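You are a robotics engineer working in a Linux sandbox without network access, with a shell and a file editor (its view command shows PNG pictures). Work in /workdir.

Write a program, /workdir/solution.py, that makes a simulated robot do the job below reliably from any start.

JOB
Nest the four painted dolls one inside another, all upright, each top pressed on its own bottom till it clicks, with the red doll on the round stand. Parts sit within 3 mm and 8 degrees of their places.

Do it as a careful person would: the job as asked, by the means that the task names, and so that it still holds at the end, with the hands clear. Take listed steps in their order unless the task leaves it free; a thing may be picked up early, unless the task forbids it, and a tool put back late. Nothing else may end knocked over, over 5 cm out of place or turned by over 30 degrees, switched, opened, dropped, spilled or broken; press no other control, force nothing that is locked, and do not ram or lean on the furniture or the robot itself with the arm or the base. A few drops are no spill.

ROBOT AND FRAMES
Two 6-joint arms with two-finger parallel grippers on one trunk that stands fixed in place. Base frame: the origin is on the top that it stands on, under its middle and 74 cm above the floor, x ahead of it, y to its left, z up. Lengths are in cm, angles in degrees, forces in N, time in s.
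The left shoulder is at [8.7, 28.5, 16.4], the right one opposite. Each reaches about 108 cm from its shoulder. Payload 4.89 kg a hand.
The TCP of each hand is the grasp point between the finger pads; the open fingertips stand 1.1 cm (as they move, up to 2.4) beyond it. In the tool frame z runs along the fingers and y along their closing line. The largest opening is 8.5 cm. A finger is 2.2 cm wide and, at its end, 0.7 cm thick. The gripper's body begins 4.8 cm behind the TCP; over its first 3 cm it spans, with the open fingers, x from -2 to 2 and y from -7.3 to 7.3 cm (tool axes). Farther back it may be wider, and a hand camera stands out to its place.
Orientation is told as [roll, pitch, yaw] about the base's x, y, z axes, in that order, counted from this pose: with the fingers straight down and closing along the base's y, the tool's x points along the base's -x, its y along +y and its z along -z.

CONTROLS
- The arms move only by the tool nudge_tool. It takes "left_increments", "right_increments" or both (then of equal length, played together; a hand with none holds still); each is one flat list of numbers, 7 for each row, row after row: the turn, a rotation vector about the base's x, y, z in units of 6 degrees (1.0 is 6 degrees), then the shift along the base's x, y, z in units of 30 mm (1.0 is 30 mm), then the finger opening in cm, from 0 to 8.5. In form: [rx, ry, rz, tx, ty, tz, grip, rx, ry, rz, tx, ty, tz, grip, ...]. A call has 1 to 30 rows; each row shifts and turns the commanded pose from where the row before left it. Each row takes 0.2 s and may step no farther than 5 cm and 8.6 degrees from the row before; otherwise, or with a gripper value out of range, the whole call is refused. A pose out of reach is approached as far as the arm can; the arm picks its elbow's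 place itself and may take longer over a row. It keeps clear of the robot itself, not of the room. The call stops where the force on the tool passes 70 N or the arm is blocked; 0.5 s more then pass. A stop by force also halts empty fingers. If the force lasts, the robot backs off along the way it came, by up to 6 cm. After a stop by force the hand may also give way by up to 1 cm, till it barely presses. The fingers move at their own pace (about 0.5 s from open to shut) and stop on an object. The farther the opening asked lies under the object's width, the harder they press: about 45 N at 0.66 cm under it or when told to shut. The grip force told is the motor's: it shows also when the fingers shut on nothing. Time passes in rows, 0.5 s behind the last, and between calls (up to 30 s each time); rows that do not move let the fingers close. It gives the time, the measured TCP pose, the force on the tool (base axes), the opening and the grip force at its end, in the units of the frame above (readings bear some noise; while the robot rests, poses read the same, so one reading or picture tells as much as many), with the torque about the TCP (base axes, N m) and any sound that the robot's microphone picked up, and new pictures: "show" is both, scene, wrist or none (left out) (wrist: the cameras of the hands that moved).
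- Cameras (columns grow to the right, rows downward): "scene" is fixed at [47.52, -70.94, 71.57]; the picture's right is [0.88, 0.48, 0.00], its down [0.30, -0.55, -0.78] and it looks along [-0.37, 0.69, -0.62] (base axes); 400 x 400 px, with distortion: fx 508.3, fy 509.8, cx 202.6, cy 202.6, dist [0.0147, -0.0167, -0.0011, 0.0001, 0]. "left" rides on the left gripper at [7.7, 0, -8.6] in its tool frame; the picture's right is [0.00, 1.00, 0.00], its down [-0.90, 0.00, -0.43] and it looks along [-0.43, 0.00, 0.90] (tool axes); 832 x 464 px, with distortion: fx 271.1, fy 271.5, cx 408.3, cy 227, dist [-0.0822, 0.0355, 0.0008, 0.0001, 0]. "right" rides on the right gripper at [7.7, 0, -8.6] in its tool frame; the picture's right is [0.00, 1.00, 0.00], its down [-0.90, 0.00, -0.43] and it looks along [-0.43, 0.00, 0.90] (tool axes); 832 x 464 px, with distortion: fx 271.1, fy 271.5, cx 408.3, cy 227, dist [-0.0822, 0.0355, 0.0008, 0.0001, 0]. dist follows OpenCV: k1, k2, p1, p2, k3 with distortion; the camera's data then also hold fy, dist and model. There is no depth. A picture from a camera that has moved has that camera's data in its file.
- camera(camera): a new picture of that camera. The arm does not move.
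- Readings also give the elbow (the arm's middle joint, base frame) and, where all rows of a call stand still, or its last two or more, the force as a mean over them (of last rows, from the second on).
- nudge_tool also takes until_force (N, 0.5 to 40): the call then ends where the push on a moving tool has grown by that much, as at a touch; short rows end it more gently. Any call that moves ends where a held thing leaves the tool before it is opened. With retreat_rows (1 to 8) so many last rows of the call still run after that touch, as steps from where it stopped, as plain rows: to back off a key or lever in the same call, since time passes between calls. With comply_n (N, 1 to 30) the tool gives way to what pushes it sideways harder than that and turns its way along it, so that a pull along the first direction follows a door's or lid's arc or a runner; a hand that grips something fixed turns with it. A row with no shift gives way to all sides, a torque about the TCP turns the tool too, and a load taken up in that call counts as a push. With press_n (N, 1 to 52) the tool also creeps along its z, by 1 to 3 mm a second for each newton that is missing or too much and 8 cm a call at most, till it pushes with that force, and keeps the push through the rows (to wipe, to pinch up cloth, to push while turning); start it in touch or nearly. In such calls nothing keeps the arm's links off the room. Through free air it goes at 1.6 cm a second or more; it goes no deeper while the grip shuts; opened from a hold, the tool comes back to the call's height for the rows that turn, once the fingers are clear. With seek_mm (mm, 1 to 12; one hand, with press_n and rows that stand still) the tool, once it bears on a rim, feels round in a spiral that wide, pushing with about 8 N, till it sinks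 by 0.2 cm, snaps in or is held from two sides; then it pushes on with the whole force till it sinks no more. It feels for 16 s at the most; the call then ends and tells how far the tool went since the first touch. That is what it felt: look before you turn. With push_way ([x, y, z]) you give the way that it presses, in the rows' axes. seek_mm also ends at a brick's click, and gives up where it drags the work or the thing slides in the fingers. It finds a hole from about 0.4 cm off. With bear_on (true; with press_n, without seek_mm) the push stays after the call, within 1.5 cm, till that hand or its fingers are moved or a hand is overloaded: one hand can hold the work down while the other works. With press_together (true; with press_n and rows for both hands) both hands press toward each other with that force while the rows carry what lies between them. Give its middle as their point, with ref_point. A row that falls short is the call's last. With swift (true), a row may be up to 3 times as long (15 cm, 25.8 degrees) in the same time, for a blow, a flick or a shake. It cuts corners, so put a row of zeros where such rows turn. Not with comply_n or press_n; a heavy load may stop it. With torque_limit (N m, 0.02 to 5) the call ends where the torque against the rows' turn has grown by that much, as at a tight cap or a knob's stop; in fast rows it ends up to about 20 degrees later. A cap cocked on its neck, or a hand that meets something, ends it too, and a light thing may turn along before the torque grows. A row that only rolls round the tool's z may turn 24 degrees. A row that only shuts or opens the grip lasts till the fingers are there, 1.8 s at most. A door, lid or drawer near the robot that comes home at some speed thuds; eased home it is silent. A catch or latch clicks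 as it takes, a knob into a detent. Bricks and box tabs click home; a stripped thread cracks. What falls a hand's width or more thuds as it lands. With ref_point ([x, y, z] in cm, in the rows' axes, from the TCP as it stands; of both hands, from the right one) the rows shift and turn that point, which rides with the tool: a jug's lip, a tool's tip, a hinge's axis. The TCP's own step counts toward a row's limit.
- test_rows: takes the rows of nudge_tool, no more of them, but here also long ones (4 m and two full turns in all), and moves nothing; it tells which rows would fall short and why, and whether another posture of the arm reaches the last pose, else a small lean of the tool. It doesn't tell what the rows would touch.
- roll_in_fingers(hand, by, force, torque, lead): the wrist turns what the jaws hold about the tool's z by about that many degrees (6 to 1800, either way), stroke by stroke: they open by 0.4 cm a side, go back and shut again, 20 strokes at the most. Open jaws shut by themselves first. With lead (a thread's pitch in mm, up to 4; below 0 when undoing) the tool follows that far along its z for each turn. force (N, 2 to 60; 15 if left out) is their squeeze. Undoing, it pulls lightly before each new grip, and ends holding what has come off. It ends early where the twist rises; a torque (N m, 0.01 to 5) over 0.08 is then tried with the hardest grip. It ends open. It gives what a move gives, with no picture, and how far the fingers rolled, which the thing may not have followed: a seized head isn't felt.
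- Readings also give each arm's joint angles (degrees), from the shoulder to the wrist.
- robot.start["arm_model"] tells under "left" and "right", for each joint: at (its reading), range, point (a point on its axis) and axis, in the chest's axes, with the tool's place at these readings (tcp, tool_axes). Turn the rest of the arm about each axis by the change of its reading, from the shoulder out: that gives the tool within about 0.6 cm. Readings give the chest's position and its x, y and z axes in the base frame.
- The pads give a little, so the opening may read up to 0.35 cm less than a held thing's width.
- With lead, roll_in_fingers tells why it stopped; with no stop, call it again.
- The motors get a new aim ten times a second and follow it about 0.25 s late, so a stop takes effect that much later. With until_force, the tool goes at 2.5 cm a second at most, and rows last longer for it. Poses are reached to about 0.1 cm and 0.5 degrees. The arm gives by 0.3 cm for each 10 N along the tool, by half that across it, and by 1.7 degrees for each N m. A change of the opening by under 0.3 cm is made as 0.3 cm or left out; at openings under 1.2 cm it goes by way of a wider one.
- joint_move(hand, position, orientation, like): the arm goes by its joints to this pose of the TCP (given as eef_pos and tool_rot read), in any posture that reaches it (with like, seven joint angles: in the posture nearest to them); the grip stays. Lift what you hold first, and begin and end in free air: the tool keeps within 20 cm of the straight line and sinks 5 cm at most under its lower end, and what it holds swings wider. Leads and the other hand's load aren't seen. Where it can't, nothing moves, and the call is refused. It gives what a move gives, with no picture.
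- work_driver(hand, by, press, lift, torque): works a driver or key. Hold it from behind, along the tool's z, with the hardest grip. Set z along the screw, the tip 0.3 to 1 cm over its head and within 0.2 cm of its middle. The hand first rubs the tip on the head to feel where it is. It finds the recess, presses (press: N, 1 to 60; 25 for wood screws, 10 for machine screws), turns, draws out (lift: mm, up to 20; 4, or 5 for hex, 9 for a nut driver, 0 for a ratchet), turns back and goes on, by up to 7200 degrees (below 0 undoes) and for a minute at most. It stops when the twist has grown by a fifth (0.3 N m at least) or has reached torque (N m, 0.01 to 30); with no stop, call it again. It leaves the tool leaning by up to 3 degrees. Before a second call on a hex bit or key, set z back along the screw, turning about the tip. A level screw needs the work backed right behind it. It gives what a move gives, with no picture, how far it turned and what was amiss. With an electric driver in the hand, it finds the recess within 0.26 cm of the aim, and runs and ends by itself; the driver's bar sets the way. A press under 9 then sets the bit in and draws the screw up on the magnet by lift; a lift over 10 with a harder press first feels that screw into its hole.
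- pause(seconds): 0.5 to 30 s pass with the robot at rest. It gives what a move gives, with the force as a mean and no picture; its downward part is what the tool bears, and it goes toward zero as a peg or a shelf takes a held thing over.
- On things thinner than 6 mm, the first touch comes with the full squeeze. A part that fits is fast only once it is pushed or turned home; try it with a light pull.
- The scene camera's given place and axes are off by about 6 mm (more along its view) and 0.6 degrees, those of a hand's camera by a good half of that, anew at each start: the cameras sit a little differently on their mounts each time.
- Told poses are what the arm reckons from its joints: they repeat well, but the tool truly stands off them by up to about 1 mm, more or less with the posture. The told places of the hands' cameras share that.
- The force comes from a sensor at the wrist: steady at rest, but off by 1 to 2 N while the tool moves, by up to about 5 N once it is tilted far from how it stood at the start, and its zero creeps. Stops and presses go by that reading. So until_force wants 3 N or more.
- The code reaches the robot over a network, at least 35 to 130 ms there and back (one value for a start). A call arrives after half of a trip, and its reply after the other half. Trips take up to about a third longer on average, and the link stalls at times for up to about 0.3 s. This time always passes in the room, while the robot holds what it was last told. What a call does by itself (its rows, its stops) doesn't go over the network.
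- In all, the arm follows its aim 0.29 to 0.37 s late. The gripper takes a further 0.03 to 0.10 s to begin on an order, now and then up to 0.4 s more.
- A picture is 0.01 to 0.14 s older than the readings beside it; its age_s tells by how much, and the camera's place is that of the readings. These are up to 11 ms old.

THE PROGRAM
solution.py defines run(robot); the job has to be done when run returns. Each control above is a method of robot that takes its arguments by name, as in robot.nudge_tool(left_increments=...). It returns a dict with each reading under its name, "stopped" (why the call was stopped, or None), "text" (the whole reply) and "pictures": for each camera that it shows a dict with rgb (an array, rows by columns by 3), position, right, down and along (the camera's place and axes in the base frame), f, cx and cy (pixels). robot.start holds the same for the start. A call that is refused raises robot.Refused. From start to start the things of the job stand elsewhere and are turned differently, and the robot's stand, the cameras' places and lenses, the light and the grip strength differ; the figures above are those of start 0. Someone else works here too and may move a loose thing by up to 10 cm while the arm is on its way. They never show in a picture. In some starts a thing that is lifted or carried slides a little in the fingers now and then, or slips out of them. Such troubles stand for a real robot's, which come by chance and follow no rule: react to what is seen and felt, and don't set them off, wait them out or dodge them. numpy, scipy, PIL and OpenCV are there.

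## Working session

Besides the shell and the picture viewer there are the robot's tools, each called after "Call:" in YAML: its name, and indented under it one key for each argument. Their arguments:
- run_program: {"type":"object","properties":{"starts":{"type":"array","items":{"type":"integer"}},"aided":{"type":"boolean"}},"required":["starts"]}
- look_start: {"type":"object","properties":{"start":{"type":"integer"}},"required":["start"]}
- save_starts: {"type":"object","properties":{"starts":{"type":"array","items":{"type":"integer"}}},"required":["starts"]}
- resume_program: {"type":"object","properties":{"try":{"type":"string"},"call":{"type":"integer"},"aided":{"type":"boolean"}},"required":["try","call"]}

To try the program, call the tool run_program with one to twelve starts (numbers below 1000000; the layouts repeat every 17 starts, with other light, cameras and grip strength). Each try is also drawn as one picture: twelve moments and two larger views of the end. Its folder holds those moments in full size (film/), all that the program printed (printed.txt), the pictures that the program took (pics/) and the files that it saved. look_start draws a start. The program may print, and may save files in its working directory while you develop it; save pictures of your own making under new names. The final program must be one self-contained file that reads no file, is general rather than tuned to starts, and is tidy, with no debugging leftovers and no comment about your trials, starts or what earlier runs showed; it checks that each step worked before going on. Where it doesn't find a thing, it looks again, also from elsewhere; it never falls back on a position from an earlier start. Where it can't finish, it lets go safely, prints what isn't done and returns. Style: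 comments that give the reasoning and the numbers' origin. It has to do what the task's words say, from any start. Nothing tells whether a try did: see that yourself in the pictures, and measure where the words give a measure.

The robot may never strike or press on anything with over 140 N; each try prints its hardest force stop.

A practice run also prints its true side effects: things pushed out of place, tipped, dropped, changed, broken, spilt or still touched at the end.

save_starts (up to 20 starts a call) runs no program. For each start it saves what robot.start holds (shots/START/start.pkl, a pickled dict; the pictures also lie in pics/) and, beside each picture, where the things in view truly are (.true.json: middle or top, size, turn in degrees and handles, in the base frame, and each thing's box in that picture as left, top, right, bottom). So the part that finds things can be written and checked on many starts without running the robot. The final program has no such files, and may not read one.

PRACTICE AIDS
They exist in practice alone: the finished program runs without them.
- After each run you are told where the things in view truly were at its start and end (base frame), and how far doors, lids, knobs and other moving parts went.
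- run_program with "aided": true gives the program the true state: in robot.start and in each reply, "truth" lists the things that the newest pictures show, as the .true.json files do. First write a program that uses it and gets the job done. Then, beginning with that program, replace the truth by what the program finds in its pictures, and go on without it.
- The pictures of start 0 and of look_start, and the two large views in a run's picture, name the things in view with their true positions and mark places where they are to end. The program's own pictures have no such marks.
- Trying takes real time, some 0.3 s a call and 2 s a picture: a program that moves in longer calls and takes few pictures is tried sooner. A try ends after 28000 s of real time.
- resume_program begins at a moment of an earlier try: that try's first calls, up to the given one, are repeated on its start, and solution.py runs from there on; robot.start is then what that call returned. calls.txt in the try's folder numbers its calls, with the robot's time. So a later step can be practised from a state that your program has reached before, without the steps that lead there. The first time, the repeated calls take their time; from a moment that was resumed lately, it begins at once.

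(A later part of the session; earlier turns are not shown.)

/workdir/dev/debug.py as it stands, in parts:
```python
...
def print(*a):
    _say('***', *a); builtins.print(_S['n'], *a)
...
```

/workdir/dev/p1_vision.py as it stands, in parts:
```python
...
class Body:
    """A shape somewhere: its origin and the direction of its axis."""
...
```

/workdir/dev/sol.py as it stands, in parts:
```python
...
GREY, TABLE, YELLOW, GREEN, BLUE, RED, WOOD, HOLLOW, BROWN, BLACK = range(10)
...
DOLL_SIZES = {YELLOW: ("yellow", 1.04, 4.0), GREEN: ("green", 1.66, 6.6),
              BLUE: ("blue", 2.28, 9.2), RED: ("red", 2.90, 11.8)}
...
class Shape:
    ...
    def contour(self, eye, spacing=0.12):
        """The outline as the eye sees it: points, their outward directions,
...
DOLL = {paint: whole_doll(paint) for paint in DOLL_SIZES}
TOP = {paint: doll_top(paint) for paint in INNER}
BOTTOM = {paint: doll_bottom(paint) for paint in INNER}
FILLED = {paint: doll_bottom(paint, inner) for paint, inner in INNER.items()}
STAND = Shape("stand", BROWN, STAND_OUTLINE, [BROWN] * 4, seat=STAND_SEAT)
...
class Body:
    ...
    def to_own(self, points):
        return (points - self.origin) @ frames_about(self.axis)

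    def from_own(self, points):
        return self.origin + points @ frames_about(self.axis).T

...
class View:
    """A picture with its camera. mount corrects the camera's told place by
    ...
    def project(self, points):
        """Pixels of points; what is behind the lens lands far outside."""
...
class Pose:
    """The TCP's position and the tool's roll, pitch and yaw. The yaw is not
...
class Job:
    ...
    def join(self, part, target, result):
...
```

Call:
run_program:
  starts: [0,1,3,4,5,6,7,8,9,10,11,12]
  aided: true

```text
start 0: the program ran to its end; ended at 192 s after 1921 calls; force stops 0; side effects: none; picture: runs/010_start0/film.png
truly, at the start (base frame, cm): red doll bottom middle [34.9, 6.0, 2.7], turned -97.0 degrees; blue doll bottom middle [26.9, 2.2, 2.2], turned 79.0 degrees; green doll bottom middle [23.4, 28.6, 1.6], turned 115.0 degrees; little yellow doll middle [-7.2, 37.2, 2.0], turned 125.0 degrees; green doll top middle [28.0, -14.3, 1.9], turned 82.0 degrees; blue doll top middle [1.1, 17.8, 2.7], turned 45.0 degrees; red doll top middle [9.3, -5.3, 3.4], turned 163.0 degrees; painted wooden egg middle [55.0, 58.0, 3.5], turned -90.0 degrees; paint brush middle [56.0, -26.0, 0.6], turned -15.0 degrees; paint pot middle [55.0, -40.0, 2.6], turned -90.0 degrees
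truly, at the end (base frame, cm): red doll bottom middle [34.9, 6.0, 2.7], turned -97.0 degrees; blue doll bottom middle [26.9, 2.2, 2.2], turned 79.0 degrees; green doll bottom middle [23.4, 28.6, 1.6], turned 115.0 degrees; little yellow doll middle [-7.2, 37.2, 2.0], turned 125.0 degrees; green doll top middle [28.0, -14.3, 1.9], turned 82.0 degrees; blue doll top middle [1.1, 17.8, 2.7], turned 45.0 degrees; red doll top middle [9.3, -5.3, 3.4], turned 163.0 degrees
n; looking the table over.
780 Trouble: the stand is nowhere to be seen; looking the table over.
822 Trouble: the stand is nowhere to be seen; looking the table over.
864 Trouble: the stand is nowhere to be seen; looking the table over.
906 Trouble: the stand is nowhere to be seen; looking the table over.
948 Trouble: the stand is nowhere to be seen; looking the table over.
990 Trouble: the stand is nowhere to be seen; looking the table over.
1032 Trouble: the stand is nowhere to be seen; looking the table over.
1074 Trouble: the stand is nowhere to be seen; looking the table over.
1116 Trouble: the stand is nowhere to be seen; looking the table over.
1158 Trouble: the stand is nowhere to be seen; looking the table over.
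1200 Trouble: the stand is nowhere to be seen; looking the table over.
1242 Trouble: the stand is nowhere to be seen; looking the table over.
1284 Trouble: the stand is nowhere to be seen; looking the table over.
1326 Trouble: the stand is nowhere to be seen; looking the table over.
1368 Trouble: the stand is nowhere to be seen; looking the table over.
1410 Trouble: the stand is nowhere to be seen; looking the table over.
1452 Trouble: the stand is nowhere to be seen; looking the table over.
1494 Trouble: the stand is nowhere to be seen; looking the table over.
1536 Trouble: the stand is nowhere to be seen; looking the table over.
1578 Trouble: the stand is nowhere to be seen; looking the table over.
1620 Trouble: the stand is nowhere to be seen; looking the table over.
1662 Trouble: the stand is nowhere to be seen; looking the table over.
1704 Trouble: the stand is nowhere to be seen; looking the table over.
1746 Trouble: the stand is nowhere to be seen; looking the table over.
1788 Trouble: the stand is nowhere to be seen; looking the table over.
1830 Trouble: the stand is nowhere to be seen; looking the table over.
1872 Trouble: the stand is nowhere to be seen; looking the table over.
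1914 Trouble: the stand is nowhere to be seen; looking the table over.
Traceback (most recent call last):
  File "solution.py", line 1458, in run
    try: _run(_Robot(robot))
         ~~~~^^^^^^^^^^^^^^^
  File "solution.py", line 1391, in run
    job.park(arm)
    ~~~~~~~~^^^^^
  File "solution.py", line 981, in park
    arm.travel(arm.parking(swing), self.bodies())
    ~~~~~~~~~~^^^^^^^^^^^^^^^^^^^^^^^^^^^^^^^^^^^
  File "solution.py", line 919, in travel
    raise Mishap(f"the {self.name} arm finds no way")
<run_path>.Mishap: the right arm finds no way

start 1: the program ran to its end; ended at 2347 s after 2450 calls; force stops 0; side effects: none; picture: runs/010_start1/film.png
truly, at the start (base frame, cm): red doll bottom middle [40.8, 0.6, 2.7], turned 121.0 degrees; blue doll bottom middle [22.7, 13.3, 2.2], turned 142.0 degrees; green doll bottom middle [38.0, -26.5, 1.6], turned 85.0 degrees; little yellow doll middle [45.0, -11.6, 2.0], turned -88.0 degrees; green doll top middle [28.9, 28.5, 1.9], turned 100.0 degrees; blue doll top middle [24.1, -18.9, 2.7], turned 10.0 degrees; red doll top middle [34.2, 20.9, 3.4], turned -33.0 degrees
truly, at the end (base frame, cm): red doll bottom middle [30.6, 5.0, 4.3], turned 133.0 degrees; blue doll bottom middle [42.0, 12.0, 2.2], turned 135.0 degrees; blue doll top middle [42.0, 12.0, 6.5], turned 18.0 degrees; red doll top middle [34.2, 20.9, 3.4], turned -33.0 degrees
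226 Trouble: the left arm finds no way; looking the table over.
2450 Not done: the left arm finds no way.

start 3: the program ran to its end; ended at 4099 s after 2510 calls; force stops 0; side effects: none; picture: runs/010_start3/film.png
truly, at the start (base frame, cm): red doll bottom middle [28.2, 25.4, 2.7], turned 23.0 degrees; blue doll bottom middle [22.2, -9.9, 2.2], turned 64.0 degrees; green doll bottom middle [22.1, -22.9, 1.6], turned 37.0 degrees; little yellow doll middle [22.5, 18.2, 2.0], turned -18.0 degrees; green doll top middle [31.9, 17.4, 1.9], turned 10.0 degrees; blue doll top middle [25.1, -1.7, 2.7], turned 36.0 degrees; red doll top middle [45.9, 16.3, 3.4], turned 41.0 degrees; paint pot middle [38.9, 74.2, 2.6], turned 45.0 degrees; paint brush middle [28.3, 65.1, 0.6], turned 120.0 degrees
truly, at the end (base frame, cm): red doll bottom middle [28.2, 25.4, 2.7], turned 23.0 degrees; blue doll bottom middle [22.2, -9.9, 2.2], turned 64.0 degrees; green doll bottom middle [22.1, -22.9, 1.6], turned 37.0 degrees; little yellow doll middle [32.6, -12.5, 1.0], turned -4.0 degrees; green doll top middle [31.9, 17.4, 1.9], turned 10.0 degrees; blue doll top middle [25.1, -1.7, 2.7], turned 36.0 degrees; red doll top middle [45.9, 16.3, 3.4], turned 41.0 degrees; paint pot middle [38.9, 74.2, 2.6], turned 45.0 degrees; paint brush middle [28.3, 65.1, 0.6], turned 120.0 degrees
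 the green bottom with a doll in it is not where it was; looking the table over.
1144 Trouble: no arm reaches the green bottom with a doll in it; looking the table over.
1181 Trouble: no arm reaches the green bottom with a doll in it; looking the table over.
1216 Trouble: the green bottom with a doll in it is not where it was; looking the table over.
1255 Trouble: the green bottom with a doll in it is not where it was; looking the table over.
1348 Trouble: no arm reaches the green bottom with a doll in it; looking the table over.
1429 Trouble: no arm reaches the green bottom with a doll in it; looking the table over.
1469 Trouble: the green bottom with a doll in it is not where it was; looking the table over.
1508 Trouble: the green bottom with a doll in it is not where it was; looking the table over.
1595 Trouble: no arm reaches the green bottom with a doll in it; looking the table over.
1676 Trouble: no arm reaches the green bottom with a doll in it; looking the table over.
1757 Trouble: no arm reaches the green bottom with a doll in it; looking the table over.
1792 Trouble: the green bottom with a doll in it is not where it was; looking the table over.
1863 Trouble: cannot find the green bottom with a doll in it; looking the table over.
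1900 Trouble: the green bottom with a doll in it is not where it was; looking the table over.
1971 Trouble: cannot find the green bottom with a doll in it; looking the table over.
2039 Trouble: cannot find the green bottom with a doll in it; looking the table over.
2129 Trouble: no arm reaches the green bottom with a doll in it; looking the table over.
2164 Trouble: the green bottom with a doll in it is not where it was; looking the table over.
2203 Trouble: the green bottom with a doll in it is not where it was; looking the table over.
2244 Trouble: the green bottom with a doll in it is not where it was; looking the table over.
2283 Trouble: the green bottom with a doll in it is not where it was; looking the table over.
2323 Trouble: the green bottom with a doll in it is not where it was; looking the table over.
2360 Trouble: no arm reaches the green bottom with a doll in it; looking the table over.
2431 Trouble: cannot find the yellow doll; looking the table over.
2467 Trouble: the green bottom with a doll in it is not where it was; looking the table over.
2506 Trouble: the green bottom with a doll in it is not where it was; looking the table over.
2510 Not done: the green bottom with a doll in it is not where it was.

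start 4: the program ran to its end; ended at 2847 s after 2685 calls; force stops 0; side effects: none; picture: runs/010_start4/film.png
truly, at the start (base frame, cm): red doll bottom middle [13.4, -15.7, 2.7], turned -62.0 degrees; blue doll bottom middle [32.8, 36.8, 2.2], turned -170.0 degrees; green doll bottom middle [23.6, 18.5, 1.6], turned 180.0 degrees; little yellow doll middle [16.7, 3.6, 2.0], turned 153.0 degrees; green doll top middle [43.0, 2.0, 1.9], turned -146.0 degrees; blue doll top middle [29.9, -1.4, 2.7], turned -113.0 degrees; red doll top middle [35.8, 26.5, 3.4], turned 171.0 degrees; paint pot middle [38.9, 74.2, 2.6], turned 45.0 degrees
truly, at the end (base frame, cm): red doll bottom middle [32.4, 10.3, 4.3], turned -49.0 degrees; blue doll bottom middle [46.1, 16.0, 2.2], turned -164.0 degrees; blue doll top middle [46.1, 16.0, 6.5], turned -103.0 degrees; red doll top middle [35.8, 26.5, 3.4], turned 171.0 degrees
298 Trouble: the red bottom slipped out of the fingers; looking the table over.
509 Trouble: the blue doll does not go home; looking the table over.
1066 Trouble: the blue doll slipped out of the fingers; looking the table over.
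2685 Not done: the blue doll slipped out of the fingers.

start 5: the program ran to its end; ended at 2738 s after 2763 calls; force stops 0; side effects: none; picture: runs/010_start5/film.png
truly, at the start (base frame, cm): red doll bottom middle [19.5, -11.6, 2.7], turned -12.0 degrees; blue doll bottom middle [32.6, -11.1, 2.2], turned -109.0 degrees; green doll bottom middle [46.1, -28.5, 1.6], turned -81.0 degrees; little yellow doll middle [16.9, -25.4, 2.0], turned -65.0 degrees; green doll top middle [42.4, 27.8, 1.9], turned 19.0 degrees; blue doll top middle [38.1, -18.8, 2.7], turned 70.0 degrees; red doll top middle [29.8, 19.6, 3.4], turned -13.0 degrees
truly, at the end (base frame, cm): red doll bottom middle [25.6, 0.0, 4.3], turned 1.0 degrees; blue doll bottom middle [32.0, -14.0, 2.2], turned -110.0 degrees; blue doll top middle [32.0, -14.0, 6.5], turned 70.0 degrees; red doll top middle [29.8, 19.6, 3.4], turned -13.0 degrees
272 Trouble: the yellow doll does not go home; looking the table over.
338 Trouble: the yellow doll does not go home; looking the table over.
408 Trouble: the yellow doll does not go home; looking the table over.
476 Trouble: the yellow doll does not go home; looking the table over.
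2763 Not done: the yellow doll does not go home.

start 6: the program ran to its end; ended at 2477 s after 1646 calls; force stops 0; side effects: none; picture: runs/010_start6/film.png
truly, at the start (base frame, cm): red doll bottom middle [25.3, -12.4, 2.7], turned 63.0 degrees; blue doll bottom middle [40.2, 11.2, 2.2], turned -147.0 degrees; green doll bottom middle [10.9, 0.7, 1.6], turned -34.0 degrees; little yellow doll middle [5.1, 11.5, 2.0], turned 53.0 degrees; green doll top middle [33.0, -2.9, 1.9], turned -24.0 degrees; blue doll top middle [10.5, -23.7, 2.7], turned 179.0 degrees; red doll top middle [19.7, 36.7, 3.4], turned -1.0 degrees
truly, at the end (base frame, cm): red doll bottom middle [25.3, -12.4, 2.7], turned 63.0 degrees; blue doll bottom middle [40.2, 11.2, 2.2], turned -147.0 degrees; green doll bottom middle [10.9, 0.7, 1.6], turned -34.0 degrees; little yellow doll middle [25.4, 9.7, 1.0], turned 31.0 degrees; green doll top middle [33.0, -2.9, 1.9], turned -24.0 degrees; blue doll top middle [10.5, -23.7, 2.7], turned 179.0 degrees; red doll top middle [19.7, 36.7, 3.4], turned -1.0 degrees
ver.
481 Trouble: the green bottom is not where it was; looking the table over.
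518 Trouble: the yellow doll is not where it was; looking the table over.
553 Trouble: the yellow doll is not where it was; looking the table over.
588 Trouble: the yellow doll is not where it was; looking the table over.
623 Trouble: the yellow doll is not where it was; looking the table over.
662 Trouble: the yellow doll is not where it was; looking the table over.
699 Trouble: no arm reaches the yellow doll; looking the table over.
734 Trouble: the yellow doll is not where it was; looking the table over.
771 Trouble: the yellow doll is not where it was; looking the table over.
806 A part has moved; planning anew.
820 Trouble: the yellow doll is not where it was; looking the table over.
855 Trouble: the yellow doll is not where it was; looking the table over.
890 Trouble: the yellow doll is not where it was; looking the table over.
929 Trouble: the yellow doll is not where it was; looking the table over.
964 A part has moved; planning anew.
981 Trouble: the fingers did not close on the yellow doll as they should; looking the table over.
1022 Trouble: the yellow doll is not where it was; looking the table over.
1057 Trouble: the yellow doll is not where it was; looking the table over.
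1094 Trouble: no arm reaches the yellow doll; looking the table over.
1129 Trouble: the yellow doll is not where it was; looking the table over.
1166 Trouble: no arm reaches the green bottom; looking the table over.
1201 Trouble: the yellow doll is not where it was; looking the table over.
1238 Trouble: no arm reaches the yellow doll; looking the table over.
1275 Trouble: no arm reaches the yellow doll; looking the table over.
1316 A part has moved; planning anew.
1327 Trouble: the yellow doll is not where it was; looking the table over.
1362 Trouble: the yellow doll is not where it was; looking the table over.
1403 A part has moved; planning anew.
1418 Trouble: the yellow doll is not where it was; looking the table over.
1455 Trouble: no arm reaches the yellow doll; looking the table over.
1492 Trouble: no arm reaches the yellow doll; looking the table over.
1527 Trouble: the yellow doll is not where it was; looking the table over.
1564 Trouble: no arm reaches the green bottom; looking the table over.
1601 Trouble: no arm reaches the yellow doll; looking the table over.
1642 Trouble: the yellow doll is not where it was; looking the table over.
1646 Not done: the yellow doll is not where it was.

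start 7: the program ran to its end; ended at 3373 s after 2052 calls; force stops 0; side effects: none; picture: runs/010_start7/film.png
truly, at the start (base frame, cm): red doll bottom middle [34.3, 26.1, 2.7], turned -29.0 degrees; blue doll bottom middle [19.2, 10.6, 2.2], turned 68.0 degrees; green doll bottom middle [15.7, -6.4, 1.6], turned -98.0 degrees; little yellow doll middle [31.7, 6.4, 2.0], turned 106.0 degrees; green doll top middle [8.3, -28.9, 1.9], turned -49.0 degrees; blue doll top middle [24.9, 22.6, 2.7], turned -151.0 degrees; red doll top middle [42.2, -23.2, 3.4], turned -12.0 degrees; paint pot middle [65.0, -50.0, 2.6], turned -90.0 degrees; paint brush middle [66.0, -36.0, 0.6], turned -15.0 degrees
truly, at the end (base frame, cm): red doll bottom middle [34.3, 26.1, 2.7], turned -29.0 degrees; blue doll bottom middle [19.2, 10.6, 2.2], turned 68.0 degrees; green doll bottom middle [15.7, -6.4, 1.6], turned -98.0 degrees; little yellow doll middle [15.8, -6.5, 2.4], turned 98.0 degrees; green doll top middle [8.3, -28.9, 1.9], turned -49.0 degrees; blue doll top middle [24.9, 22.6, 2.7], turned -151.0 degrees; red doll top middle [42.2, -23.2, 3.4], turned -12.0 degrees; paint pot middle [65.0, -50.0, 2.6], turned -90.0 degrees
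table over.
677 Trouble: no arm reaches the green bottom; looking the table over.
718 Trouble: no arm reaches the green bottom; looking the table over.
755 Trouble: no arm reaches the green bottom; looking the table over.
790 Trouble: the green bottom is not where it was; looking the table over.
833 Trouble: no arm reaches the green bottom; looking the table over.
876 Trouble: no arm reaches the green bottom; looking the table over.
919 Trouble: no arm reaches the green bottom; looking the table over.
960 Trouble: the green bottom is not where it was; looking the table over.
999 Trouble: the green bottom is not where it was; looking the table over.
1042 Trouble: no arm reaches the green bottom; looking the table over.
1085 Trouble: no arm reaches the green bottom; looking the table over.
1127 Trouble: the green bottom is not where it was; looking the table over.
1170 Trouble: no arm reaches the green bottom; looking the table over.
1213 Trouble: no arm reaches the green bottom; looking the table over.
1254 Trouble: no arm reaches the green bottom; looking the table over.
1295 Trouble: no arm reaches the green bottom; looking the table over.
1336 Trouble: the green bottom is not where it was; looking the table over.
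1379 Trouble: no arm reaches the green bottom; looking the table over.
1416 Trouble: no arm reaches the green bottom; looking the table over.
1459 Trouble: no arm reaches the green bottom; looking the table over.
1500 Trouble: the green bottom is not where it was; looking the table over.
1543 Trouble: no arm reaches the green bottom; looking the table over.
1586 Trouble: no arm reaches the green bottom; looking the table over.
1627 Trouble: no arm reaches the green bottom; looking the table over.
1668 Trouble: no arm reaches the green bottom; looking the table over.
1711 Trouble: no arm reaches the green bottom; looking the table over.
1754 Trouble: no arm reaches the green bottom; looking the table over.
1797 Trouble: no arm reaches the green bottom; looking the table over.
1840 Trouble: no arm reaches the green bottom; looking the table over.
1881 Trouble: no arm reaches the green bottom; looking the table over.
1924 Trouble: no arm reaches the green bottom; looking the table over.
1967 Trouble: no arm reaches the green bottom; looking the table over.
2009 Trouble: the green bottom is not where it was; looking the table over.
2046 Trouble: no arm reaches the green bottom; looking the table over.
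2052 Not done: no arm reaches the green bottom.

start 8: the program ran to its end; ended at 2488 s after 2487 calls; force stops 0; side effects: none; picture: runs/010_start8/film.png
truly, at the start (base frame, cm): red doll bottom middle [38.1, 8.0, 2.7], turned -127.0 degrees; blue doll bottom middle [50.5, 5.2, 2.2], turned -75.0 degrees; green doll bottom middle [29.9, -20.2, 1.6], turned 16.0 degrees; little yellow doll middle [16.7, 0.7, 2.0], turned 16.0 degrees; green doll top middle [39.1, 24.8, 1.9], turned -27.0 degrees; blue doll top middle [11.5, -10.8, 2.7], turned 123.0 degrees; red doll top middle [28.3, 21.7, 3.4], turned 73.0 degrees
truly, at the end (base frame, cm): red doll bottom middle [25.1, 3.2, 4.3], turned -123.0 degrees; blue doll bottom middle [48.0, 5.9, 2.2], turned -69.0 degrees; blue doll top middle [48.0, 5.9, 6.5], turned 129.0 degrees; red doll top middle [28.3, 21.7, 3.4], turned 73.0 degrees; paint pot middle [31.8, 67.2, 2.6], turned 45.0 degrees; paint brush middle [21.2, 58.0, 0.6], turned 120.0 degrees
146 A part has moved; planning anew.
2487 Not done: the parts keep moving.

start 9: the program ran to its end; ended at 172 s after 513 calls; force stops 0; side effects: none; picture: runs/010_start9/film.png
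truly, at the start (base frame, cm): red doll bottom middle [39.7, -10.0, 2.7], turned 98.0 degrees; blue doll bottom middle [19.0, 5.3, 2.2], turned 11.0 degrees; green doll bottom middle [15.4, -24.6, 1.6], turned -170.0 degrees; little yellow doll middle [38.0, 7.2, 2.0], turned 142.0 degrees; green doll top middle [44.7, 8.5, 1.9], turned -75.0 degrees; blue doll top middle [21.7, -7.3, 2.7], turned -52.0 degrees; red doll top middle [19.2, 17.1, 3.4], turned -164.0 degrees
truly, at the end (base frame, cm): red doll bottom middle [39.7, -10.0, 2.7], turned 98.0 degrees; blue doll bottom middle [19.0, 5.3, 2.2], turned 11.0 degrees; green doll bottom middle [15.4, -24.6, 1.6], turned -170.0 degrees; little yellow doll middle [15.5, -24.7, 2.4], turned -118.0 degrees; green doll top middle [44.7, 8.5, 1.9], turned -75.0 degrees; blue doll top middle [21.7, -7.3, 2.7], turned -52.0 degrees; red doll top middle [19.2, 17.1, 3.4], turned -164.0 degrees; painted wooden egg middle [-10.0, -48.0, 3.5], turned 90.0 degrees
rouble: the right arm finds no way; looking the table over.
303 Trouble: the right arm finds no way; looking the table over.
310 Trouble: the right arm finds no way; looking the table over.
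317 Trouble: the right arm finds no way; looking the table over.
324 Trouble: the right arm finds no way; looking the table over.
331 Trouble: the right arm finds no way; looking the table over.
338 Trouble: the right arm finds no way; looking the table over.
345 Trouble: the right arm finds no way; looking the table over.
352 Trouble: the right arm finds no way; looking the table over.
359 Trouble: the right arm finds no way; looking the table over.
366 Trouble: the right arm finds no way; looking the table over.
373 Trouble: the right arm finds no way; looking the table over.
380 Trouble: the right arm finds no way; looking the table over.
387 Trouble: the right arm finds no way; looking the table over.
394 Trouble: the right arm finds no way; looking the table over.
401 Trouble: the right arm finds no way; looking the table over.
408 Trouble: the right arm finds no way; looking the table over.
415 Trouble: the right arm finds no way; looking the table over.
422 Trouble: the right arm finds no way; looking the table over.
429 Trouble: the right arm finds no way; looking the table over.
436 Trouble: the right arm finds no way; looking the table over.
443 Trouble: the right arm finds no way; looking the table over.
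450 Trouble: the right arm finds no way; looking the table over.
457 Trouble: the right arm finds no way; looking the table over.
464 Trouble: the right arm finds no way; looking the table over.
471 Trouble: the right arm finds no way; looking the table over.
478 Trouble: the right arm finds no way; looking the table over.
485 Trouble: the right arm finds no way; looking the table over.
492 Trouble: the right arm finds no way; looking the table over.
499 Trouble: the right arm finds no way; looking the table over.
506 Trouble: the right arm finds no way; looking the table over.
Traceback (most recent call last):
  File "solution.py", line 1458, in run
    try: _run(_Robot(robot))
         ~~~~^^^^^^^^^^^^^^^
  File "solution.py", line 1391, in run
    job.park(arm)
    ~~~~~~~~^^^^^
  File "solution.py", line 981, in park
    arm.travel(arm.parking(swing), self.bodies())
    ~~~~~~~~~~^^^^^^^^^^^^^^^^^^^^^^^^^^^^^^^^^^^
  File "solution.py", line 919, in travel
    raise Mishap(f"the {self.name} arm finds no way")
<run_path>.Mishap: the left arm finds no way

start 10: the program ran to its end; ended at 2990 s after 1961 calls; force stops 0; side effects: none; picture: runs/010_start10/film.png
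truly, at the start (base frame, cm): red doll bottom middle [16.6, -2.0, 2.7], turned -7.0 degrees; blue doll bottom middle [40.4, 19.4, 2.2], turned 106.0 degrees; green doll bottom middle [41.8, 2.3, 1.6], turned -162.0 degrees; little yellow doll middle [26.6, -0.9, 2.0], turned 51.0 degrees; green doll top middle [30.4, 30.5, 1.9], turned 84.0 degrees; blue doll top middle [40.7, -22.8, 2.7], turned 13.0 degrees; red doll top middle [28.3, 21.4, 3.4], turned -54.0 degrees
truly, at the end (base frame, cm): red doll bottom middle [16.6, -2.0, 2.7], turned -7.0 degrees; blue doll bottom middle [40.4, 19.4, 2.2], turned 106.0 degrees; green doll bottom middle [41.8, 2.3, 1.6], turned -162.0 degrees; little yellow doll middle [41.9, 2.3, 2.4], turned 45.0 degrees; green doll top middle [51.2, 24.8, 1.3], turned -94.0 degrees; blue doll top middle [40.7, -22.8, 2.7], turned 13.0 degrees; red doll top middle [28.3, 21.4, 3.4], turned -54.0 degrees
es the green top; looking the table over.
627 Trouble: the green bottom is not where it was; looking the table over.
669 Trouble: the green bottom is not where it was; looking the table over.
708 Trouble: the green bottom is not where it was; looking the table over.
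750 Trouble: the green bottom is not where it was; looking the table over.
799 Trouble: no arm reaches the green top; looking the table over.
838 Trouble: the green bottom is not where it was; looking the table over.
880 Trouble: the green bottom is not where it was; looking the table over.
919 Trouble: no arm reaches the green bottom; looking the table over.
962 Trouble: no arm reaches the green top; looking the table over.
1004 Trouble: the green bottom is not where it was; looking the table over.
1043 Trouble: the green bottom is not where it was; looking the table over.
1086 Trouble: no arm reaches the green top; looking the table over.
1123 Trouble: no arm reaches the green bottom; looking the table over.
1165 Trouble: the green bottom is not where it was; looking the table over.
1207 Trouble: the green bottom is not where it was; looking the table over.
1249 Trouble: the green bottom is not where it was; looking the table over.
1292 Trouble: no arm reaches the green top; looking the table over.
1341 Trouble: no arm reaches the green bottom; looking the table over.
1381 Trouble: the green bottom is not where it was; looking the table over.
1418 Trouble: no arm reaches the green top; looking the table over.
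1463 Trouble: no arm reaches the green bottom; looking the table over.
1500 Trouble: no arm reaches the green bottom; looking the table over.
1537 Trouble: no arm reaches the green top; looking the table over.
1579 Trouble: the green bottom is not where it was; looking the table over.
1621 Trouble: the green bottom is not where it was; looking the table over.
1658 Trouble: no arm reaches the green bottom; looking the table over.
1701 Trouble: no arm reaches the green top; looking the table over.
1750 Trouble: no arm reaches the green top; looking the table over.
1792 Trouble: the green bottom is not where it was; looking the table over.
1831 Trouble: the green bottom is not where it was; looking the table over.
1873 Trouble: the green bottom is not where it was; looking the table over.
1915 Trouble: the green bottom is not where it was; looking the table over.
1957 Trouble: the green bottom is not where it was; looking the table over.
1961 Not done: the green bottom is not where it was.

start 11: the program ran to its end; ended at 2468 s after 2564 calls; force stops 0; side effects: none; picture: runs/010_start11/film.png
truly, at the start (base frame, cm): red doll bottom middle [26.7, 28.7, 2.7], turned -139.0 degrees; blue doll bottom middle [31.0, 41.8, 2.2], turned -89.0 degrees; green doll bottom middle [29.7, -4.7, 1.6], turned 60.0 degrees; little yellow doll middle [25.3, 7.6, 2.0], turned 143.0 degrees; green doll top middle [31.8, 4.1, 1.9], turned 16.0 degrees; blue doll top middle [44.0, -3.0, 2.7], turned -171.0 degrees; red doll top middle [37.4, 24.0, 3.4], turned -123.0 degrees
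truly, at the end (base frame, cm): red doll bottom middle [30.6, 14.9, 4.3], turned -146.0 degrees; blue doll bottom middle [48.0, 20.1, 2.2], turned -92.0 degrees; blue doll top middle [48.0, 20.1, 6.5], turned -165.0 degrees; red doll top middle [37.4, 24.0, 3.4], turned -123.0 degrees
2564 Not done: the parts keep moving.

start 12: the program ran to its end; ended at 2382 s after 2635 calls; force stops 0; side effects: none; picture: runs/010_start12/film.png
truly, at the start (base frame, cm): red doll bottom middle [22.8, 9.8, 2.7], turned -94.0 degrees; blue doll bottom middle [29.6, 21.7, 2.2], turned -98.0 degrees; green doll bottom middle [36.8, 14.6, 1.6], turned 37.0 degrees; little yellow doll middle [9.1, -6.0, 2.0], turned -52.0 degrees; green doll top middle [39.8, 21.2, 1.9], turned -72.0 degrees; blue doll top middle [34.4, -20.6, 2.7], turned 166.0 degrees; red doll top middle [44.9, -7.4, 3.4], turned -143.0 degrees
truly, at the end (base frame, cm): red doll bottom middle [30.5, -0.1, 4.3], turned -97.0 degrees; blue doll bottom middle [28.1, 20.0, 2.2], turned -98.0 degrees; blue doll top middle [28.1, 20.0, 6.5], turned 165.0 degrees; red doll top middle [44.9, -7.4, 3.4], turned -143.0 degrees
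2635 Not done: the parts keep moving.
```

```bash
cd /workdir/runs
echo == 0; head -8 010_start0/debug.txt | cut -c1-250; echo == 9; grep -v "locate\|load" 010_start9/debug.txt | head -14 | cut -c1-220; echo == 11;  grep -v "locate\|load\|heard" 010_start11/debug.txt | sed -n 10,22p | cut -c1-200; echo == 1;  grep -v "locate\|load\|heard" 010_start1/debug.txt | sed -n 4,12p | cut -c1-200; echo == 7;  grep -v "locate\|load\|heard" 010_start7/debug.txt | sed -n 4,12p | cut -c1-520
```

```text
== 0
[35 32s] calibrated left [ 0.11  0.03 -0.45] [-0.13 -0.03  0.24] [14.49  9.99  0.  ]
[64 59s] *** Trouble: the right arm finds no way; looking the table over.
[108 62s] *** Trouble: the stand is nowhere to be seen; looking the table over.
[150 62s] *** Trouble: the stand is nowhere to be seen; looking the table over.
[192 62s] *** Trouble: the stand is nowhere to be seen; looking the table over.
[234 62s] *** Trouble: the stand is nowhere to be seen; looking the table over.
[276 62s] *** Trouble: the stand is nowhere to be seen; looking the table over.
[318 62s] *** Trouble: the stand is nowhere to be seen; looking the table over.
== 9
[35 30s] calibrated left [-0.12  0.    0.38] [ 0.4   0.09 -0.31] [30.48 -0.04  0.  ]
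[69 67s] calibrated right [-0.01 -0.12  0.79] [ 0.42 -0.06 -0.28] [30.5 -0.   0. ]
[94 92s] stock 0 missing [] [('red top', [19.4, 17.0, 3.4], 0, 0.81), ('blue top', [21.8, -7.4, 2.7], 0, 0.7), ('red bottom', [39.7, -10.1, 2.7], 0, 0.59), ('blue bottom', [19.1, 5.2, 2.2], 0, 0.57), ('green top', [44.6,
[141 105s] PLAN yellow doll -> green bottom [ 15.45 -24.51   0.  ] left [ 0. 39.  0.] tests 67
[192 149s]   lower True off [ 0.12 -0.05 -0.03] clicked False gap 1.45
[205 154s] *** Trouble: the right arm finds no way; looking the table over.
[212 154s] *** Trouble: the right arm finds no way; looking the table over.
[219 154s] *** Trouble: the right arm finds no way; looking the table over.
[226 154s] *** Trouble: the right arm finds no way; looking the table over.
[233 154s] *** Trouble: the right arm finds no way; looking the table over.
[240 154s] *** Trouble: the right arm finds no way; looking the table over.
[247 154s] *** Trouble: the right arm finds no way; looking the table over.
[254 154s] *** Trouble: the right arm finds no way; looking the table over.
[261 154s] *** Trouble: the right arm finds no way; looking the table over.
== 11
[215 212s] PLAN blue top -> blue bottom with a doll in it [30.88 41.8   0.  ] left [  0. -47.   0.] tests 42
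[248 251s]   lower True off [0.04 0.02 0.1 ] clicked True gap 3.28
[256 256s] PLAN red bottom -> stand [30.56 15.05  0.  ] left [  0. -30.   0.] tests 47
[285 286s]   lower True off [ 0.01 -0.01  0.01] clicked False gap 5.76
[289 289s]   off centre 0.047
[335 307s] PLAN blue doll -> red bottom [30.45 14.99  1.6 ] right None tests 87
[356 311s] PLAN blue doll -> bare table [48. 20.  0.] right [ 25. -85.  25.] tests 106
[388 350s]   lower True off [0.05 0.03 0.03] clicked False gap 3.24
[408 369s] PLAN blue doll -> red bottom [30.45 14.99  1.6 ] left None tests 116
[413 372s] PLAN blue doll -> bare table [48. 20.  0.] left [ 0. 79.  0.] tests 119
[443 402s]   lower True off [-0.02  0.07  0.01] clicked False gap 3.28
[463 420s] PLAN blue doll -> red bottom [30.45 14.99  1.6 ] right None tests 129
[468 423s] PLAN blue doll -> bare table [48. 20.  0.] right [  0. -84.   0.] tests 132
== 1
[96 93s] PLAN yellow doll -> green bottom [ 37.93 -26.35   0.  ] left [  0. -12.   0.] tests 27
[126 127s]   lower True off [-0.01  0.01  0.04] clicked False gap 1.44
[134 133s] PLAN green top -> green bottom with a doll in it [ 37.95 -26.53   0.  ] left [  0. -11.   0.] tests 32
[168 173s]   lower True off [-0.02 -0.03  0.05] clicked True gap 2.39
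[176 178s] PLAN green doll -> blue bottom [22.61 13.25  0.  ] left [  0. -25.   0.] tests 37
[210 214s]   lower True off [ 0.07 -0.04 -0.02] clicked False gap 2.36
[218 220s] PLAN blue top -> blue bottom with a doll in it [22.69 13.28  0.  ] left [  0. -31.   0.] tests 42
[226 221s] *** Trouble: the left arm finds no way; looking the table over.
[251 244s] stock 3 missing [] [('blue top', [24.1, -19.0, 2.7], 0, 0.66), ('red bottom', [40.7, 0.5, 2.7], 0, 0.58), ('red top', [34.2, 20.9, 3.4], 0, 0.55), ('blue bottom with a doll in it', [22.9, 1
== 7
[95 96s] PLAN yellow doll -> green bottom [15.67 -6.44  0.  ] left [ 0. -7.  0.] tests 27
[126 133s]   lower True off [ 0.06 -0.07 -0.03] clicked False gap 1.48
[206 160s] PLAN green top -> green bottom with a doll in it [15.69 -6.41  0.  ] right None tests 97
[254 165s] PLAN green top -> bare table [ 26. -20.   0.] right [45. 70. 45.] tests 143
[267 186s] *** Trouble: the green top is not where it was; looking the table over.
[294 215s] stock 0 missing [] [('green top', [8.1, -28.9, 1.9], 0, 0.74), ('blue top', [24.9, 22.6, 2.7], 0, 0.73), ('red top', [42.1, -23.2, 3.4], 0, 0.61), ('blue bottom', [19.1, 10.6, 2.2], 0, 0.58), ('green bottom', [79.2, 72.3, 1.6], 84, 0.55), ('red bottom', [34.2, 25.7, 2.7], 0, 0.53), ('yellow doll', [15.4, -6.4, 2.0], 0, 0.22)]
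[304 261s] PLAN green bottom -> bare table [48. 20.  0.] right None tests 154
[304 261s] *** Trouble: no arm reaches the green bottom; looking the table over.
[331 290s] stock 0 missing [] [('green top', [8.2, -28.8, 1.9], 0, 0.72), ('blue top', [24.9, 22.5, 2.7], 0, 0.71), ('red top', [42.1, -23.1, 3.4], 0, 0.6), ('blue bottom', [19.2, 10.5, 2.2], 0, 0.58), ('red bottom', [34.2, 25.9, 2.7], 0, 0.55), ('green bottom', [79.4, 72.2, 1.6], 83, 0.55), ('yellow doll', [15.5, -6.6, 2.0], 0, 0.24)]
```

```bash
cd /workdir/runs; for s in 3 4 6 10; do echo == $s; grep -B4 -A2 "slipped\|does not go home" 010_start$s/debug.txt | grep -v stock | head -24 | cut -c1-240; done; echo == 5; grep -B7 "does not go home" 010_start5/debug.txt | head -9 | cut -c1-200
```

```text
== 3
[129 121s]   locate yellow doll [22.39 18.16  0.  ] tilt 0 q 0.98 err [-0.11 -0.04  0.  ] ttilt 0
[133 125s]   locate yellow doll [22.39 18.12  0.  ] tilt 0 q 0.76 err [-0.11 -0.08  0.  ] ttilt 0
[136 127s]   load [22.39 18.13  1.92] tilt 0 gap 1.43 err [-0.11 -0.07  0.02] ttilt 0 | fit [ 0.05  0.04 -0.07] tilt 2 q 0.69
[141 134s]   heard None stopped stopped in row 11 (right hand): the held thing left the tool; the commanded pose is now the measured one [30.25, -21.2, 8.97] [0.2, 0.1, 0.2]
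[141 134s] *** Trouble: the yellow doll slipped out of the fingers; looking the table over.
[178 197s] PLAN green bottom with a doll in it -> bare table [48.  6.  0.] left [  61. -100.  -50.] tests 60
== 4
[287 298s]   locate red bottom [ 13.36 -15.69   0.  ] tilt 0 q 0.68 err [-0.04  0.01  0.03] ttilt 0
[291 303s]   locate red bottom [ 13.35 -15.68   0.  ] tilt 0 q 0.60 err [-0.05  0.02  0.03] ttilt 0
[294 305s]   load [ 13.33 -15.7    2.05] tilt 0 gap 5.75 err [-0.07 -0.   -0.02] ttilt 0 | fit [-0.02 -0.03 -0.17] tilt 1 q 0.98
[298 310s]   heard None stopped stopped in row 13 (right hand): the held thing left the tool; the commanded pose is now the measured one [30.74, -0.84, 9.37] [0.0, -0.1, 0.2]
[298 310s] *** Trouble: the red bottom slipped out of the fingers; looking the table over.
[327 338s] PLAN red bottom -> stand [32.14 10.24  0.  ] left [ 0. -1.  0.] tests 74
--
[495 500s]   lower False off [0.   0.04 0.49] clicked False gap 3.27
[501 504s]   load [45.91 20.    1.55] tilt 0 gap 3.27 err [-0.09 -0.09  0.43] ttilt 2 | fit [ 0.01 -0.1  -0.01] tilt 1 q 0.86
[501 504s]   locate bare table [46. 20.  0.] tilt 0 q 0.86 
[508 511s]   lower False off [-0.04  0.01  0.47] clicked False gap 3.27
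[509 512s] *** Trouble: the blue doll does not go home; looking the table over.
[516 517s]   load [46.   19.93  1.47] tilt 0 gap 3.27 err [-0.1  -0.06  0.45] ttilt 1 | fit [-0.03 -0.13  0.01] tilt 2 q 0.88
[516 517s]   locate bare table [46. 20.  0.] tilt 0 q 0.88 
--
[1048 1101s] PLAN blue doll -> bare table [46. 18.  0.] right [  0. -84.   0.] tests 269
[1054 1111s]   locate blue doll [45.88 18.1   0.  ] tilt 0 q 0.82 err [-0.12  0.   -0.02] ttilt 0
[1058 1117s]   locate blue doll [45.9  18.13  0.  ] tilt 0 q 0.80 err [-0.1   0.03 -0.02] ttilt 0
[1064 1123s]   locate blue doll [45.89 18.14  0.  ] tilt 0 q 0.71 err [-0.11  0.04 -0.02] ttilt 0
[1066 1125s] *** Trouble: the blue doll slipped out of the fingers; looking the table over.
[1108 1193s] PLAN blue doll -> red bottom [32.32 10.1   1.6 ] right None tests 282
--
[2670 2828s]   load [46.01 15.96  1.46] tilt 0 gap 3.27 err [-0.08  0.06 -0.06] ttilt 0 | fit [ 0.02 -0.03  0.04] tilt 1 q 0.78
[2670 2828s]   locate bare table [46. 16.  0.] tilt 0 q 0.78 
== 6
[231 239s]   load [17.76  3.97  4.76] tilt 0 gap 1.44 err [ 0.35  0.18 -0.24] ttilt 4 | fit [-0.12 -0.01 -0.06] tilt 1 q 0.70
[231 239s]   locate green bottom [10.91  0.76  0.  ] tilt 0 q 1.00 err [0.01 0.06 0.04] ttilt 0
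[234 242s] *** Trouble: the green bottom is not where it was; looking the table over.
[239 248s]   heard None stopped stopped in row 12 (left hand): the held thing left the tool; the commanded pose is now the measured one [24.42, 16.58, 11.01] [-0.2, -0.6, 0.0]
[239 248s] *** Trouble: the yellow doll slipped out of the fingers; looking the table over.
[276 315s] PLAN yellow doll -> bare table [28. 16.  0.] left None tests 75
== 10
[147 149s]   locate green top [30.3  30.53  0.  ] tilt 0 q 0.65 err [-0.1   0.03  0.01] ttilt 0
[151 152s]   locate green top [30.35 30.57  0.  ] tilt 0 q 0.59 err [-0.05  0.07  0.01] ttilt 0
[154 155s]   load [30.35 30.57  1.98] tilt 0 gap 2.39 err [-0.05  0.07 -0.01] ttilt 0 | fit [0.05 0.03 0.01] tilt 2 q 0.67
[158 160s]   heard None stopped stopped in row 3 (left hand): the held thing left the tool; the commanded pose is now the measured one [51.26, 23.96, 5.96] [0.4, -0.2, -0.3]
[158 160s] *** Trouble: the green top slipped out of the fingers; looking the table over.
[193 223s] PLAN green bottom -> bare table [48. 12.  0.] left [ 62. -48. -42.] tests 45
== 5
[248 185s]   lower False off [ 0.09 -0.03  0.47] clicked False gap 1.43
[254 189s]   load [ 26.   -20.08   1.49] tilt 0 gap 1.43 err [-0.11 -0.07  0.39] ttilt 8 | fit [ 0.05  0.25 -0.16] tilt 8 q 0.69
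[254 189s]   locate bare table [ 26. -20.   0.] tilt 0 q 0.69 
[258 193s]   lower False off [-0.02  0.02  0.46] clicked False gap 1.43
[264 197s]   load [ 26.04 -19.95   1.54] tilt 0 gap 1.43 err [-0.16 -0.05  0.44] ttilt 9 | fit [ 0.07  0.17 -0.17] tilt 8 q 0.67
[264 197s]   locate bare table [ 26. -20.   0.] tilt 0 q 0.67 
[271 204s]   lower False off [0.03 0.03 0.48] clicked False gap 1.43
[272 205s] *** Trouble: the yellow doll does not go home; looking the table over.
--
```

```bash
cd /workdir/dev
cat > logs.py <<'E'
import pickle,glob,cv2,numpy as np,importlib,sol
from sol import *
np.set_printoptions(precision=2,suppress=True,linewidth=220)
SH={s.name:s for d in (DOLL,TOP,BOTTOM,FILLED) for s in d.values()}; SH['stand']=STAND
PAL=np.array([(128,128,128),(0,0,0),(0,255,255),(0,255,0),(255,0,0),(0,0,255),(200,230,255),(120,0,120),(30,90,170),(60,60,60),(255,255,255)],np.uint8)
def load(run):
    d='/workdir/runs/'+run; L=pickle.load(open(d+'/log.pkl','rb'))
    last={}
    for e in L: e['file']=f"{d}/pics/{e['n']:03d}_{e['cam']}.png"; last[e['cam']]=e['mount']
    for e in L: e['final_mount']=last[e['cam']]
    return L
def view(e):
    im=cv2.imread(e['file'])
    return None if im is None else View(dict(e['pic'],rgb=im[...,::-1]),e['final_mount'])
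def tname(s):
    if s.paint==YELLOW: return 'little yellow doll'
    return DOLL_SIZES[s.paint][0]+(' doll top' if s in TOP.values() else ' doll bottom')
def theight(s): return s.height if (s in TOP.values() or s.paint==YELLOW) else BOTTOM[s.paint].height
def draw(v,bodies,centre,size=100,S=3,labels=False):
    im=PAL[v.colours] if labels else v.rgb[...,::-1].astype(np.uint8).copy(); p=v.project(np.array(centre,float))
    p=np.clip(p,0,[831,463])
    im=cv2.resize(cv2.getRectSubPix(im,(size,size),tuple(map(float,p))),None,fx=S,fy=S,interpolation=0 if labels else cv2.INTER_CUBIC)
    for b,col in zip(bodies,[(255,0,255),(255,255,0),(0,0,255)]*3):
        for q in v.project(b.from_own(b.shape.contour(b.to_own(v.eye))[0])):
            if np.abs(q).max()<2000: cv2.circle(im,tuple(((q-p+size/2)*S).astype(int)),0,col)
    return im
E
cat > t_slides.py <<'E'
from logs import *
import sys,os
for run in sorted(os.listdir('../runs')):
    if run[:3] not in sys.argv[1:]: continue
    L=load(run); ref=None; n=0; out=[]
    for i,e in enumerate(L):
        if not e['load']: ref=None; continue
        s=SH[e['load'][0]]; P=Pose(*e['pose']); t=e['truth'].get(tname(s))
        if ref is None:
            p=L[i-1]; tt=p['truth'].get(tname(s))
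            if not tt: continue
            Q=Pose(*p['pose']); ref=(np.array(tt['centre'])-Q.position)@Q.axes; n+=1; lastd=np.zeros(3)
        if not t: continue
        d=(np.array(t['centre'])-P.position)@P.axes-ref
        if np.linalg.norm(d-lastd)>0.22: out.append(f"   {e['n']} {s.name} d={d} tilt {t['tilt']} pitch {e['pose'][1][1]:.0f} gap {e['gap']}"); lastd=d
    print(run,'carries',n,'pics saved',len(glob.glob('../runs/'+run+'/pics/*.png')),'of',len(L)); print('\n'.join(out[:9]))
E
python3 t_slides.py 009 010 | grep -v '^$'
```

```text
009_start16 carries 7 pics saved 65 of 62
009_start2 carries 8 pics saved 71 of 68
010_start0 carries 0 pics saved 11 of 8
010_start1 carries 44 pics saved 289 of 286
010_start10 carries 2 pics saved 223 of 220
010_start11 carries 45 pics saved 291 of 288
010_start12 carries 45 pics saved 291 of 288
010_start3 carries 1 pics saved 357 of 354
010_start4 carries 44 pics saved 304 of 301
010_start5 carries 42 pics saved 298 of 295
010_start6 carries 2 pics saved 222 of 219
   231 yellow doll d=[0.06 0.05 0.26] tilt 4 pitch -5 gap 1.44
010_start7 carries 1 pics saved 205 of 202
010_start8 carries 44 pics saved 286 of 283
010_start9 carries 1 pics saved 24 of 21
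```

```bash
cd /workdir/runs; grep -B26 -m1 "does not go home" 010_start5/debug.txt | cut -c1-170 | head -14; echo; grep -B24 -m1 "does not go home" 010_start4/debug.txt | cut -c1-170| head -10; echo; grep -B12 -m1 "slipped" 010_start6/debug.txt | cut -c1-170 | head -10; grep -B3 -m1 "Trouble" 010_start7/debug.txt | cut -c1-170
cd ../dev; cat > /tmp/t.py <<'E'
import sys; sys.path.insert(0,'/workdir/dev')
from logs import *
ims=[]
def add(run,ns):
    L={e['n']:e for e in load(run)}
    for n in ns:
        e=L[min(L,key=lambda k:abs(k-n))]; v=view(e); P=Pose(*e['pose'])
        B=[Body(SH[x[0]],x[1],x[2]) for x in e['notes'][:2]]
        ims.append(draw(v,B,P.position+P.axes[:,2]*3,170,2))
add('010_start5',[225,229,236]); add('010_start6',[224,231,234]); add('010_start7',[263,267])
cv2.imwrite('/tmp/a.png',np.vstack([np.hstack(ims[:4]),np.hstack(ims[4:])]))
E
python3 /tmp/t.py
```

```text
[34 32s] calibrated left [ 0.26 -0.04  0.27] [ 0.31 -0.03 -0.62] [25.5  -0.05  0.  ]
[68 74s] calibrated right [ 0.11  0.03 -0.03] [ 0.12  0.08 -0.01] [25.49 -0.03  0.  ]
[93 100s] stock 0 missing [] [('blue top', [38.0, -18.9, 2.7], 0, 0.67), ('red top', [29.9, 19.5, 3.4], 0, 0.63), ('yellow doll', [16.8, -25.4, 2.0], 0, 0.53), ('red bott
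[167 123s] PLAN yellow doll -> green bottom [ 45.99 -28.63   0.  ] right None tests 92
[194 131s] PLAN yellow doll -> bare table [ 26. -20.   0.] right [25.  5. 25.] tests 117
[200 143s]   locate yellow doll [ 16.84 -25.47   0.  ] tilt 0 q 0.89 err [-0.06 -0.07  0.  ] ttilt 0
[204 148s]   locate yellow doll [ 16.84 -25.45   0.  ] tilt 0 q 0.88 err [-0.06 -0.05  0.  ] ttilt 0
[210 153s]   locate yellow doll [ 16.81 -25.44   0.  ] tilt 0 q 0.62 err [-0.09 -0.04  0.  ] ttilt 0
[213 156s]   load [ 17.01 -25.4    2.39] tilt 9 gap 1.43 err [-0.2  -0.06  0.37] ttilt 0 | fit [0. 0. 0.] tilt 9 q 0.69
[220 161s]   load [ 25.95 -20.     1.44] tilt 0 gap 1.43 err [-0.15 -0.01  0.44] ttilt 9 | fit [-0.03  0.08 -0.11] tilt 3 q 0.71
[220 161s]   locate bare table [ 26. -20.   0.] tilt 0 q 0.71 
[224 166s]   lower False off [ 0.04 -0.03  0.48] clicked False gap 1.43
[230 169s]   load [ 25.91 -19.97   1.54] tilt 0 gap 1.43 err [-0.1  -0.07  0.44] ttilt 9 | fit [0.   0.1  0.01] tilt 3 q 0.75
[230 169s]   locate bare table [ 26. -20.   0.] tilt 0 q 0.75 

[358 402s]   lower True off [ 0.02 -0.01 -0.  ] clicked False gap 5.75
[362 406s]   locate red bottom [32.31 10.24  1.6 ] tilt 0 q 0.88 err [-0.09 -0.06  0.03] ttilt 0
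[362 406s]   off centre 0.133
[408 425s] PLAN blue doll -> red bottom [32.31 10.24  1.6 ] right None tests 114
[429 430s] PLAN blue doll -> bare table [46. 20.  0.] right [ 25. -88.  25.] tests 133
[435 443s]   locate blue doll [32.72 36.74  0.  ] tilt 0 q 0.92 err [-0.08  0.04 -0.02] ttilt 0
[439 449s]   locate blue doll [32.71 36.72  0.  ] tilt 0 q 0.89 err [-0.09  0.02 -0.02] ttilt 0
[444 454s]   locate blue doll [32.65 36.73  0.  ] tilt 0 q 0.72 err [-0.15  0.03 -0.02] ttilt 1
[447 457s]   load [32.65 36.46  2.42] tilt 3 gap 3.27 err [-0.16 -0.11  0.39] ttilt 1 | fit [-0.  0.  0.] tilt 3 q 0.89
[455 465s]   load [46.06 20.05  1.52] tilt 0 gap 3.27 err [-0.14 -0.15  0.4 ] ttilt 3 | fit [0.   0.01 0.06] tilt 0 q 0.90

[179 202s]   locate yellow doll [25.73 17.97  0.  ] tilt 0 q 1.00 err [-0.07 -0.03  0.  ] ttilt 0
[183 206s]   locate yellow doll [18.82 18.79  0.  ] tilt 0 q 0.72 err [ 0.02 -0.01  0.  ] ttilt 0
[183 206s] *** A part has moved; planning anew.
[207 216s] PLAN yellow doll -> green bottom [10.73  0.74  0.  ] left [ 0. 39.  0.] tests 62
[213 223s]   locate yellow doll [18.78 18.81  0.  ] tilt 0 q 0.87 err [-0.02  0.01  0.  ] ttilt 0
[217 228s]   locate yellow doll [18.74 18.81  0.  ] tilt 0 q 0.94 err [-0.06  0.01  0.  ] ttilt 0
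[221 232s]   locate yellow doll [18.73 18.83  0.  ] tilt 0 q 0.72 err [-0.07  0.03  0.  ] ttilt 1
[224 234s]   load [18.89 18.95  1.42] tilt 4 gap 1.48 err [ 0.19  0.27 -0.48] ttilt 1 | fit [-0. -0.  0.] tilt 4 q 0.92
[231 239s]   load [17.76  3.97  4.76] tilt 0 gap 1.44 err [ 0.35  0.18 -0.24] ttilt 4 | fit [-0.12 -0.01 -0.06] tilt 1 q 0.70
[231 239s]   locate green bottom [10.91  0.76  0.  ] tilt 0 q 1.00 err [0.01 0.06 0.04] ttilt 0
[206 160s] PLAN green top -> green bottom with a doll in it [15.69 -6.41  0.  ] right None tests 97
[254 165s] PLAN green top -> bare table [ 26. -20.   0.] right [45. 70. 45.] tests 143
[263 181s]   locate green top [  8.19 -28.98   0.  ] tilt 0 q 0.95 err [-0.11 -0.08  0.01] ttilt 0
[267 186s] *** Trouble: the green top is not where it was; looking the table over.[ WARN:0@0.178] global loadsave.cpp:275 findDecoder imread_('/workdir/runs/010_start5/pics/220_right.png'): can't open/read file: check file path/integrity
Traceback (most recent call last):
  File "/tmp/t.py", line 10, in <module>
    add('010_start5',[225,229,236]); add('010_start6',[224,231,234]); add('010_start7',[263,267])
    ~~~^^^^^^^^^^^^^^^^^^^^^^^^^^^^
  File "/tmp/t.py", line 9, in add
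    ims.append(draw(v,B,P.position+P.axes[:,2]*3,170,2))
               ~~~~^^^^^^^^^^^^^^^^^^^^^^^^^^^^^^^^^^^^
  File "/workdir/dev/logs.py", line 20, in draw
    im=PAL[v.colours] if labels else v.rgb[...,::-1].astype(np.uint8).copy(); p=v.project(np.array(centre,float))
                                     ^^^^^
AttributeError: 'NoneType' object has no attribute 'rgb'
```

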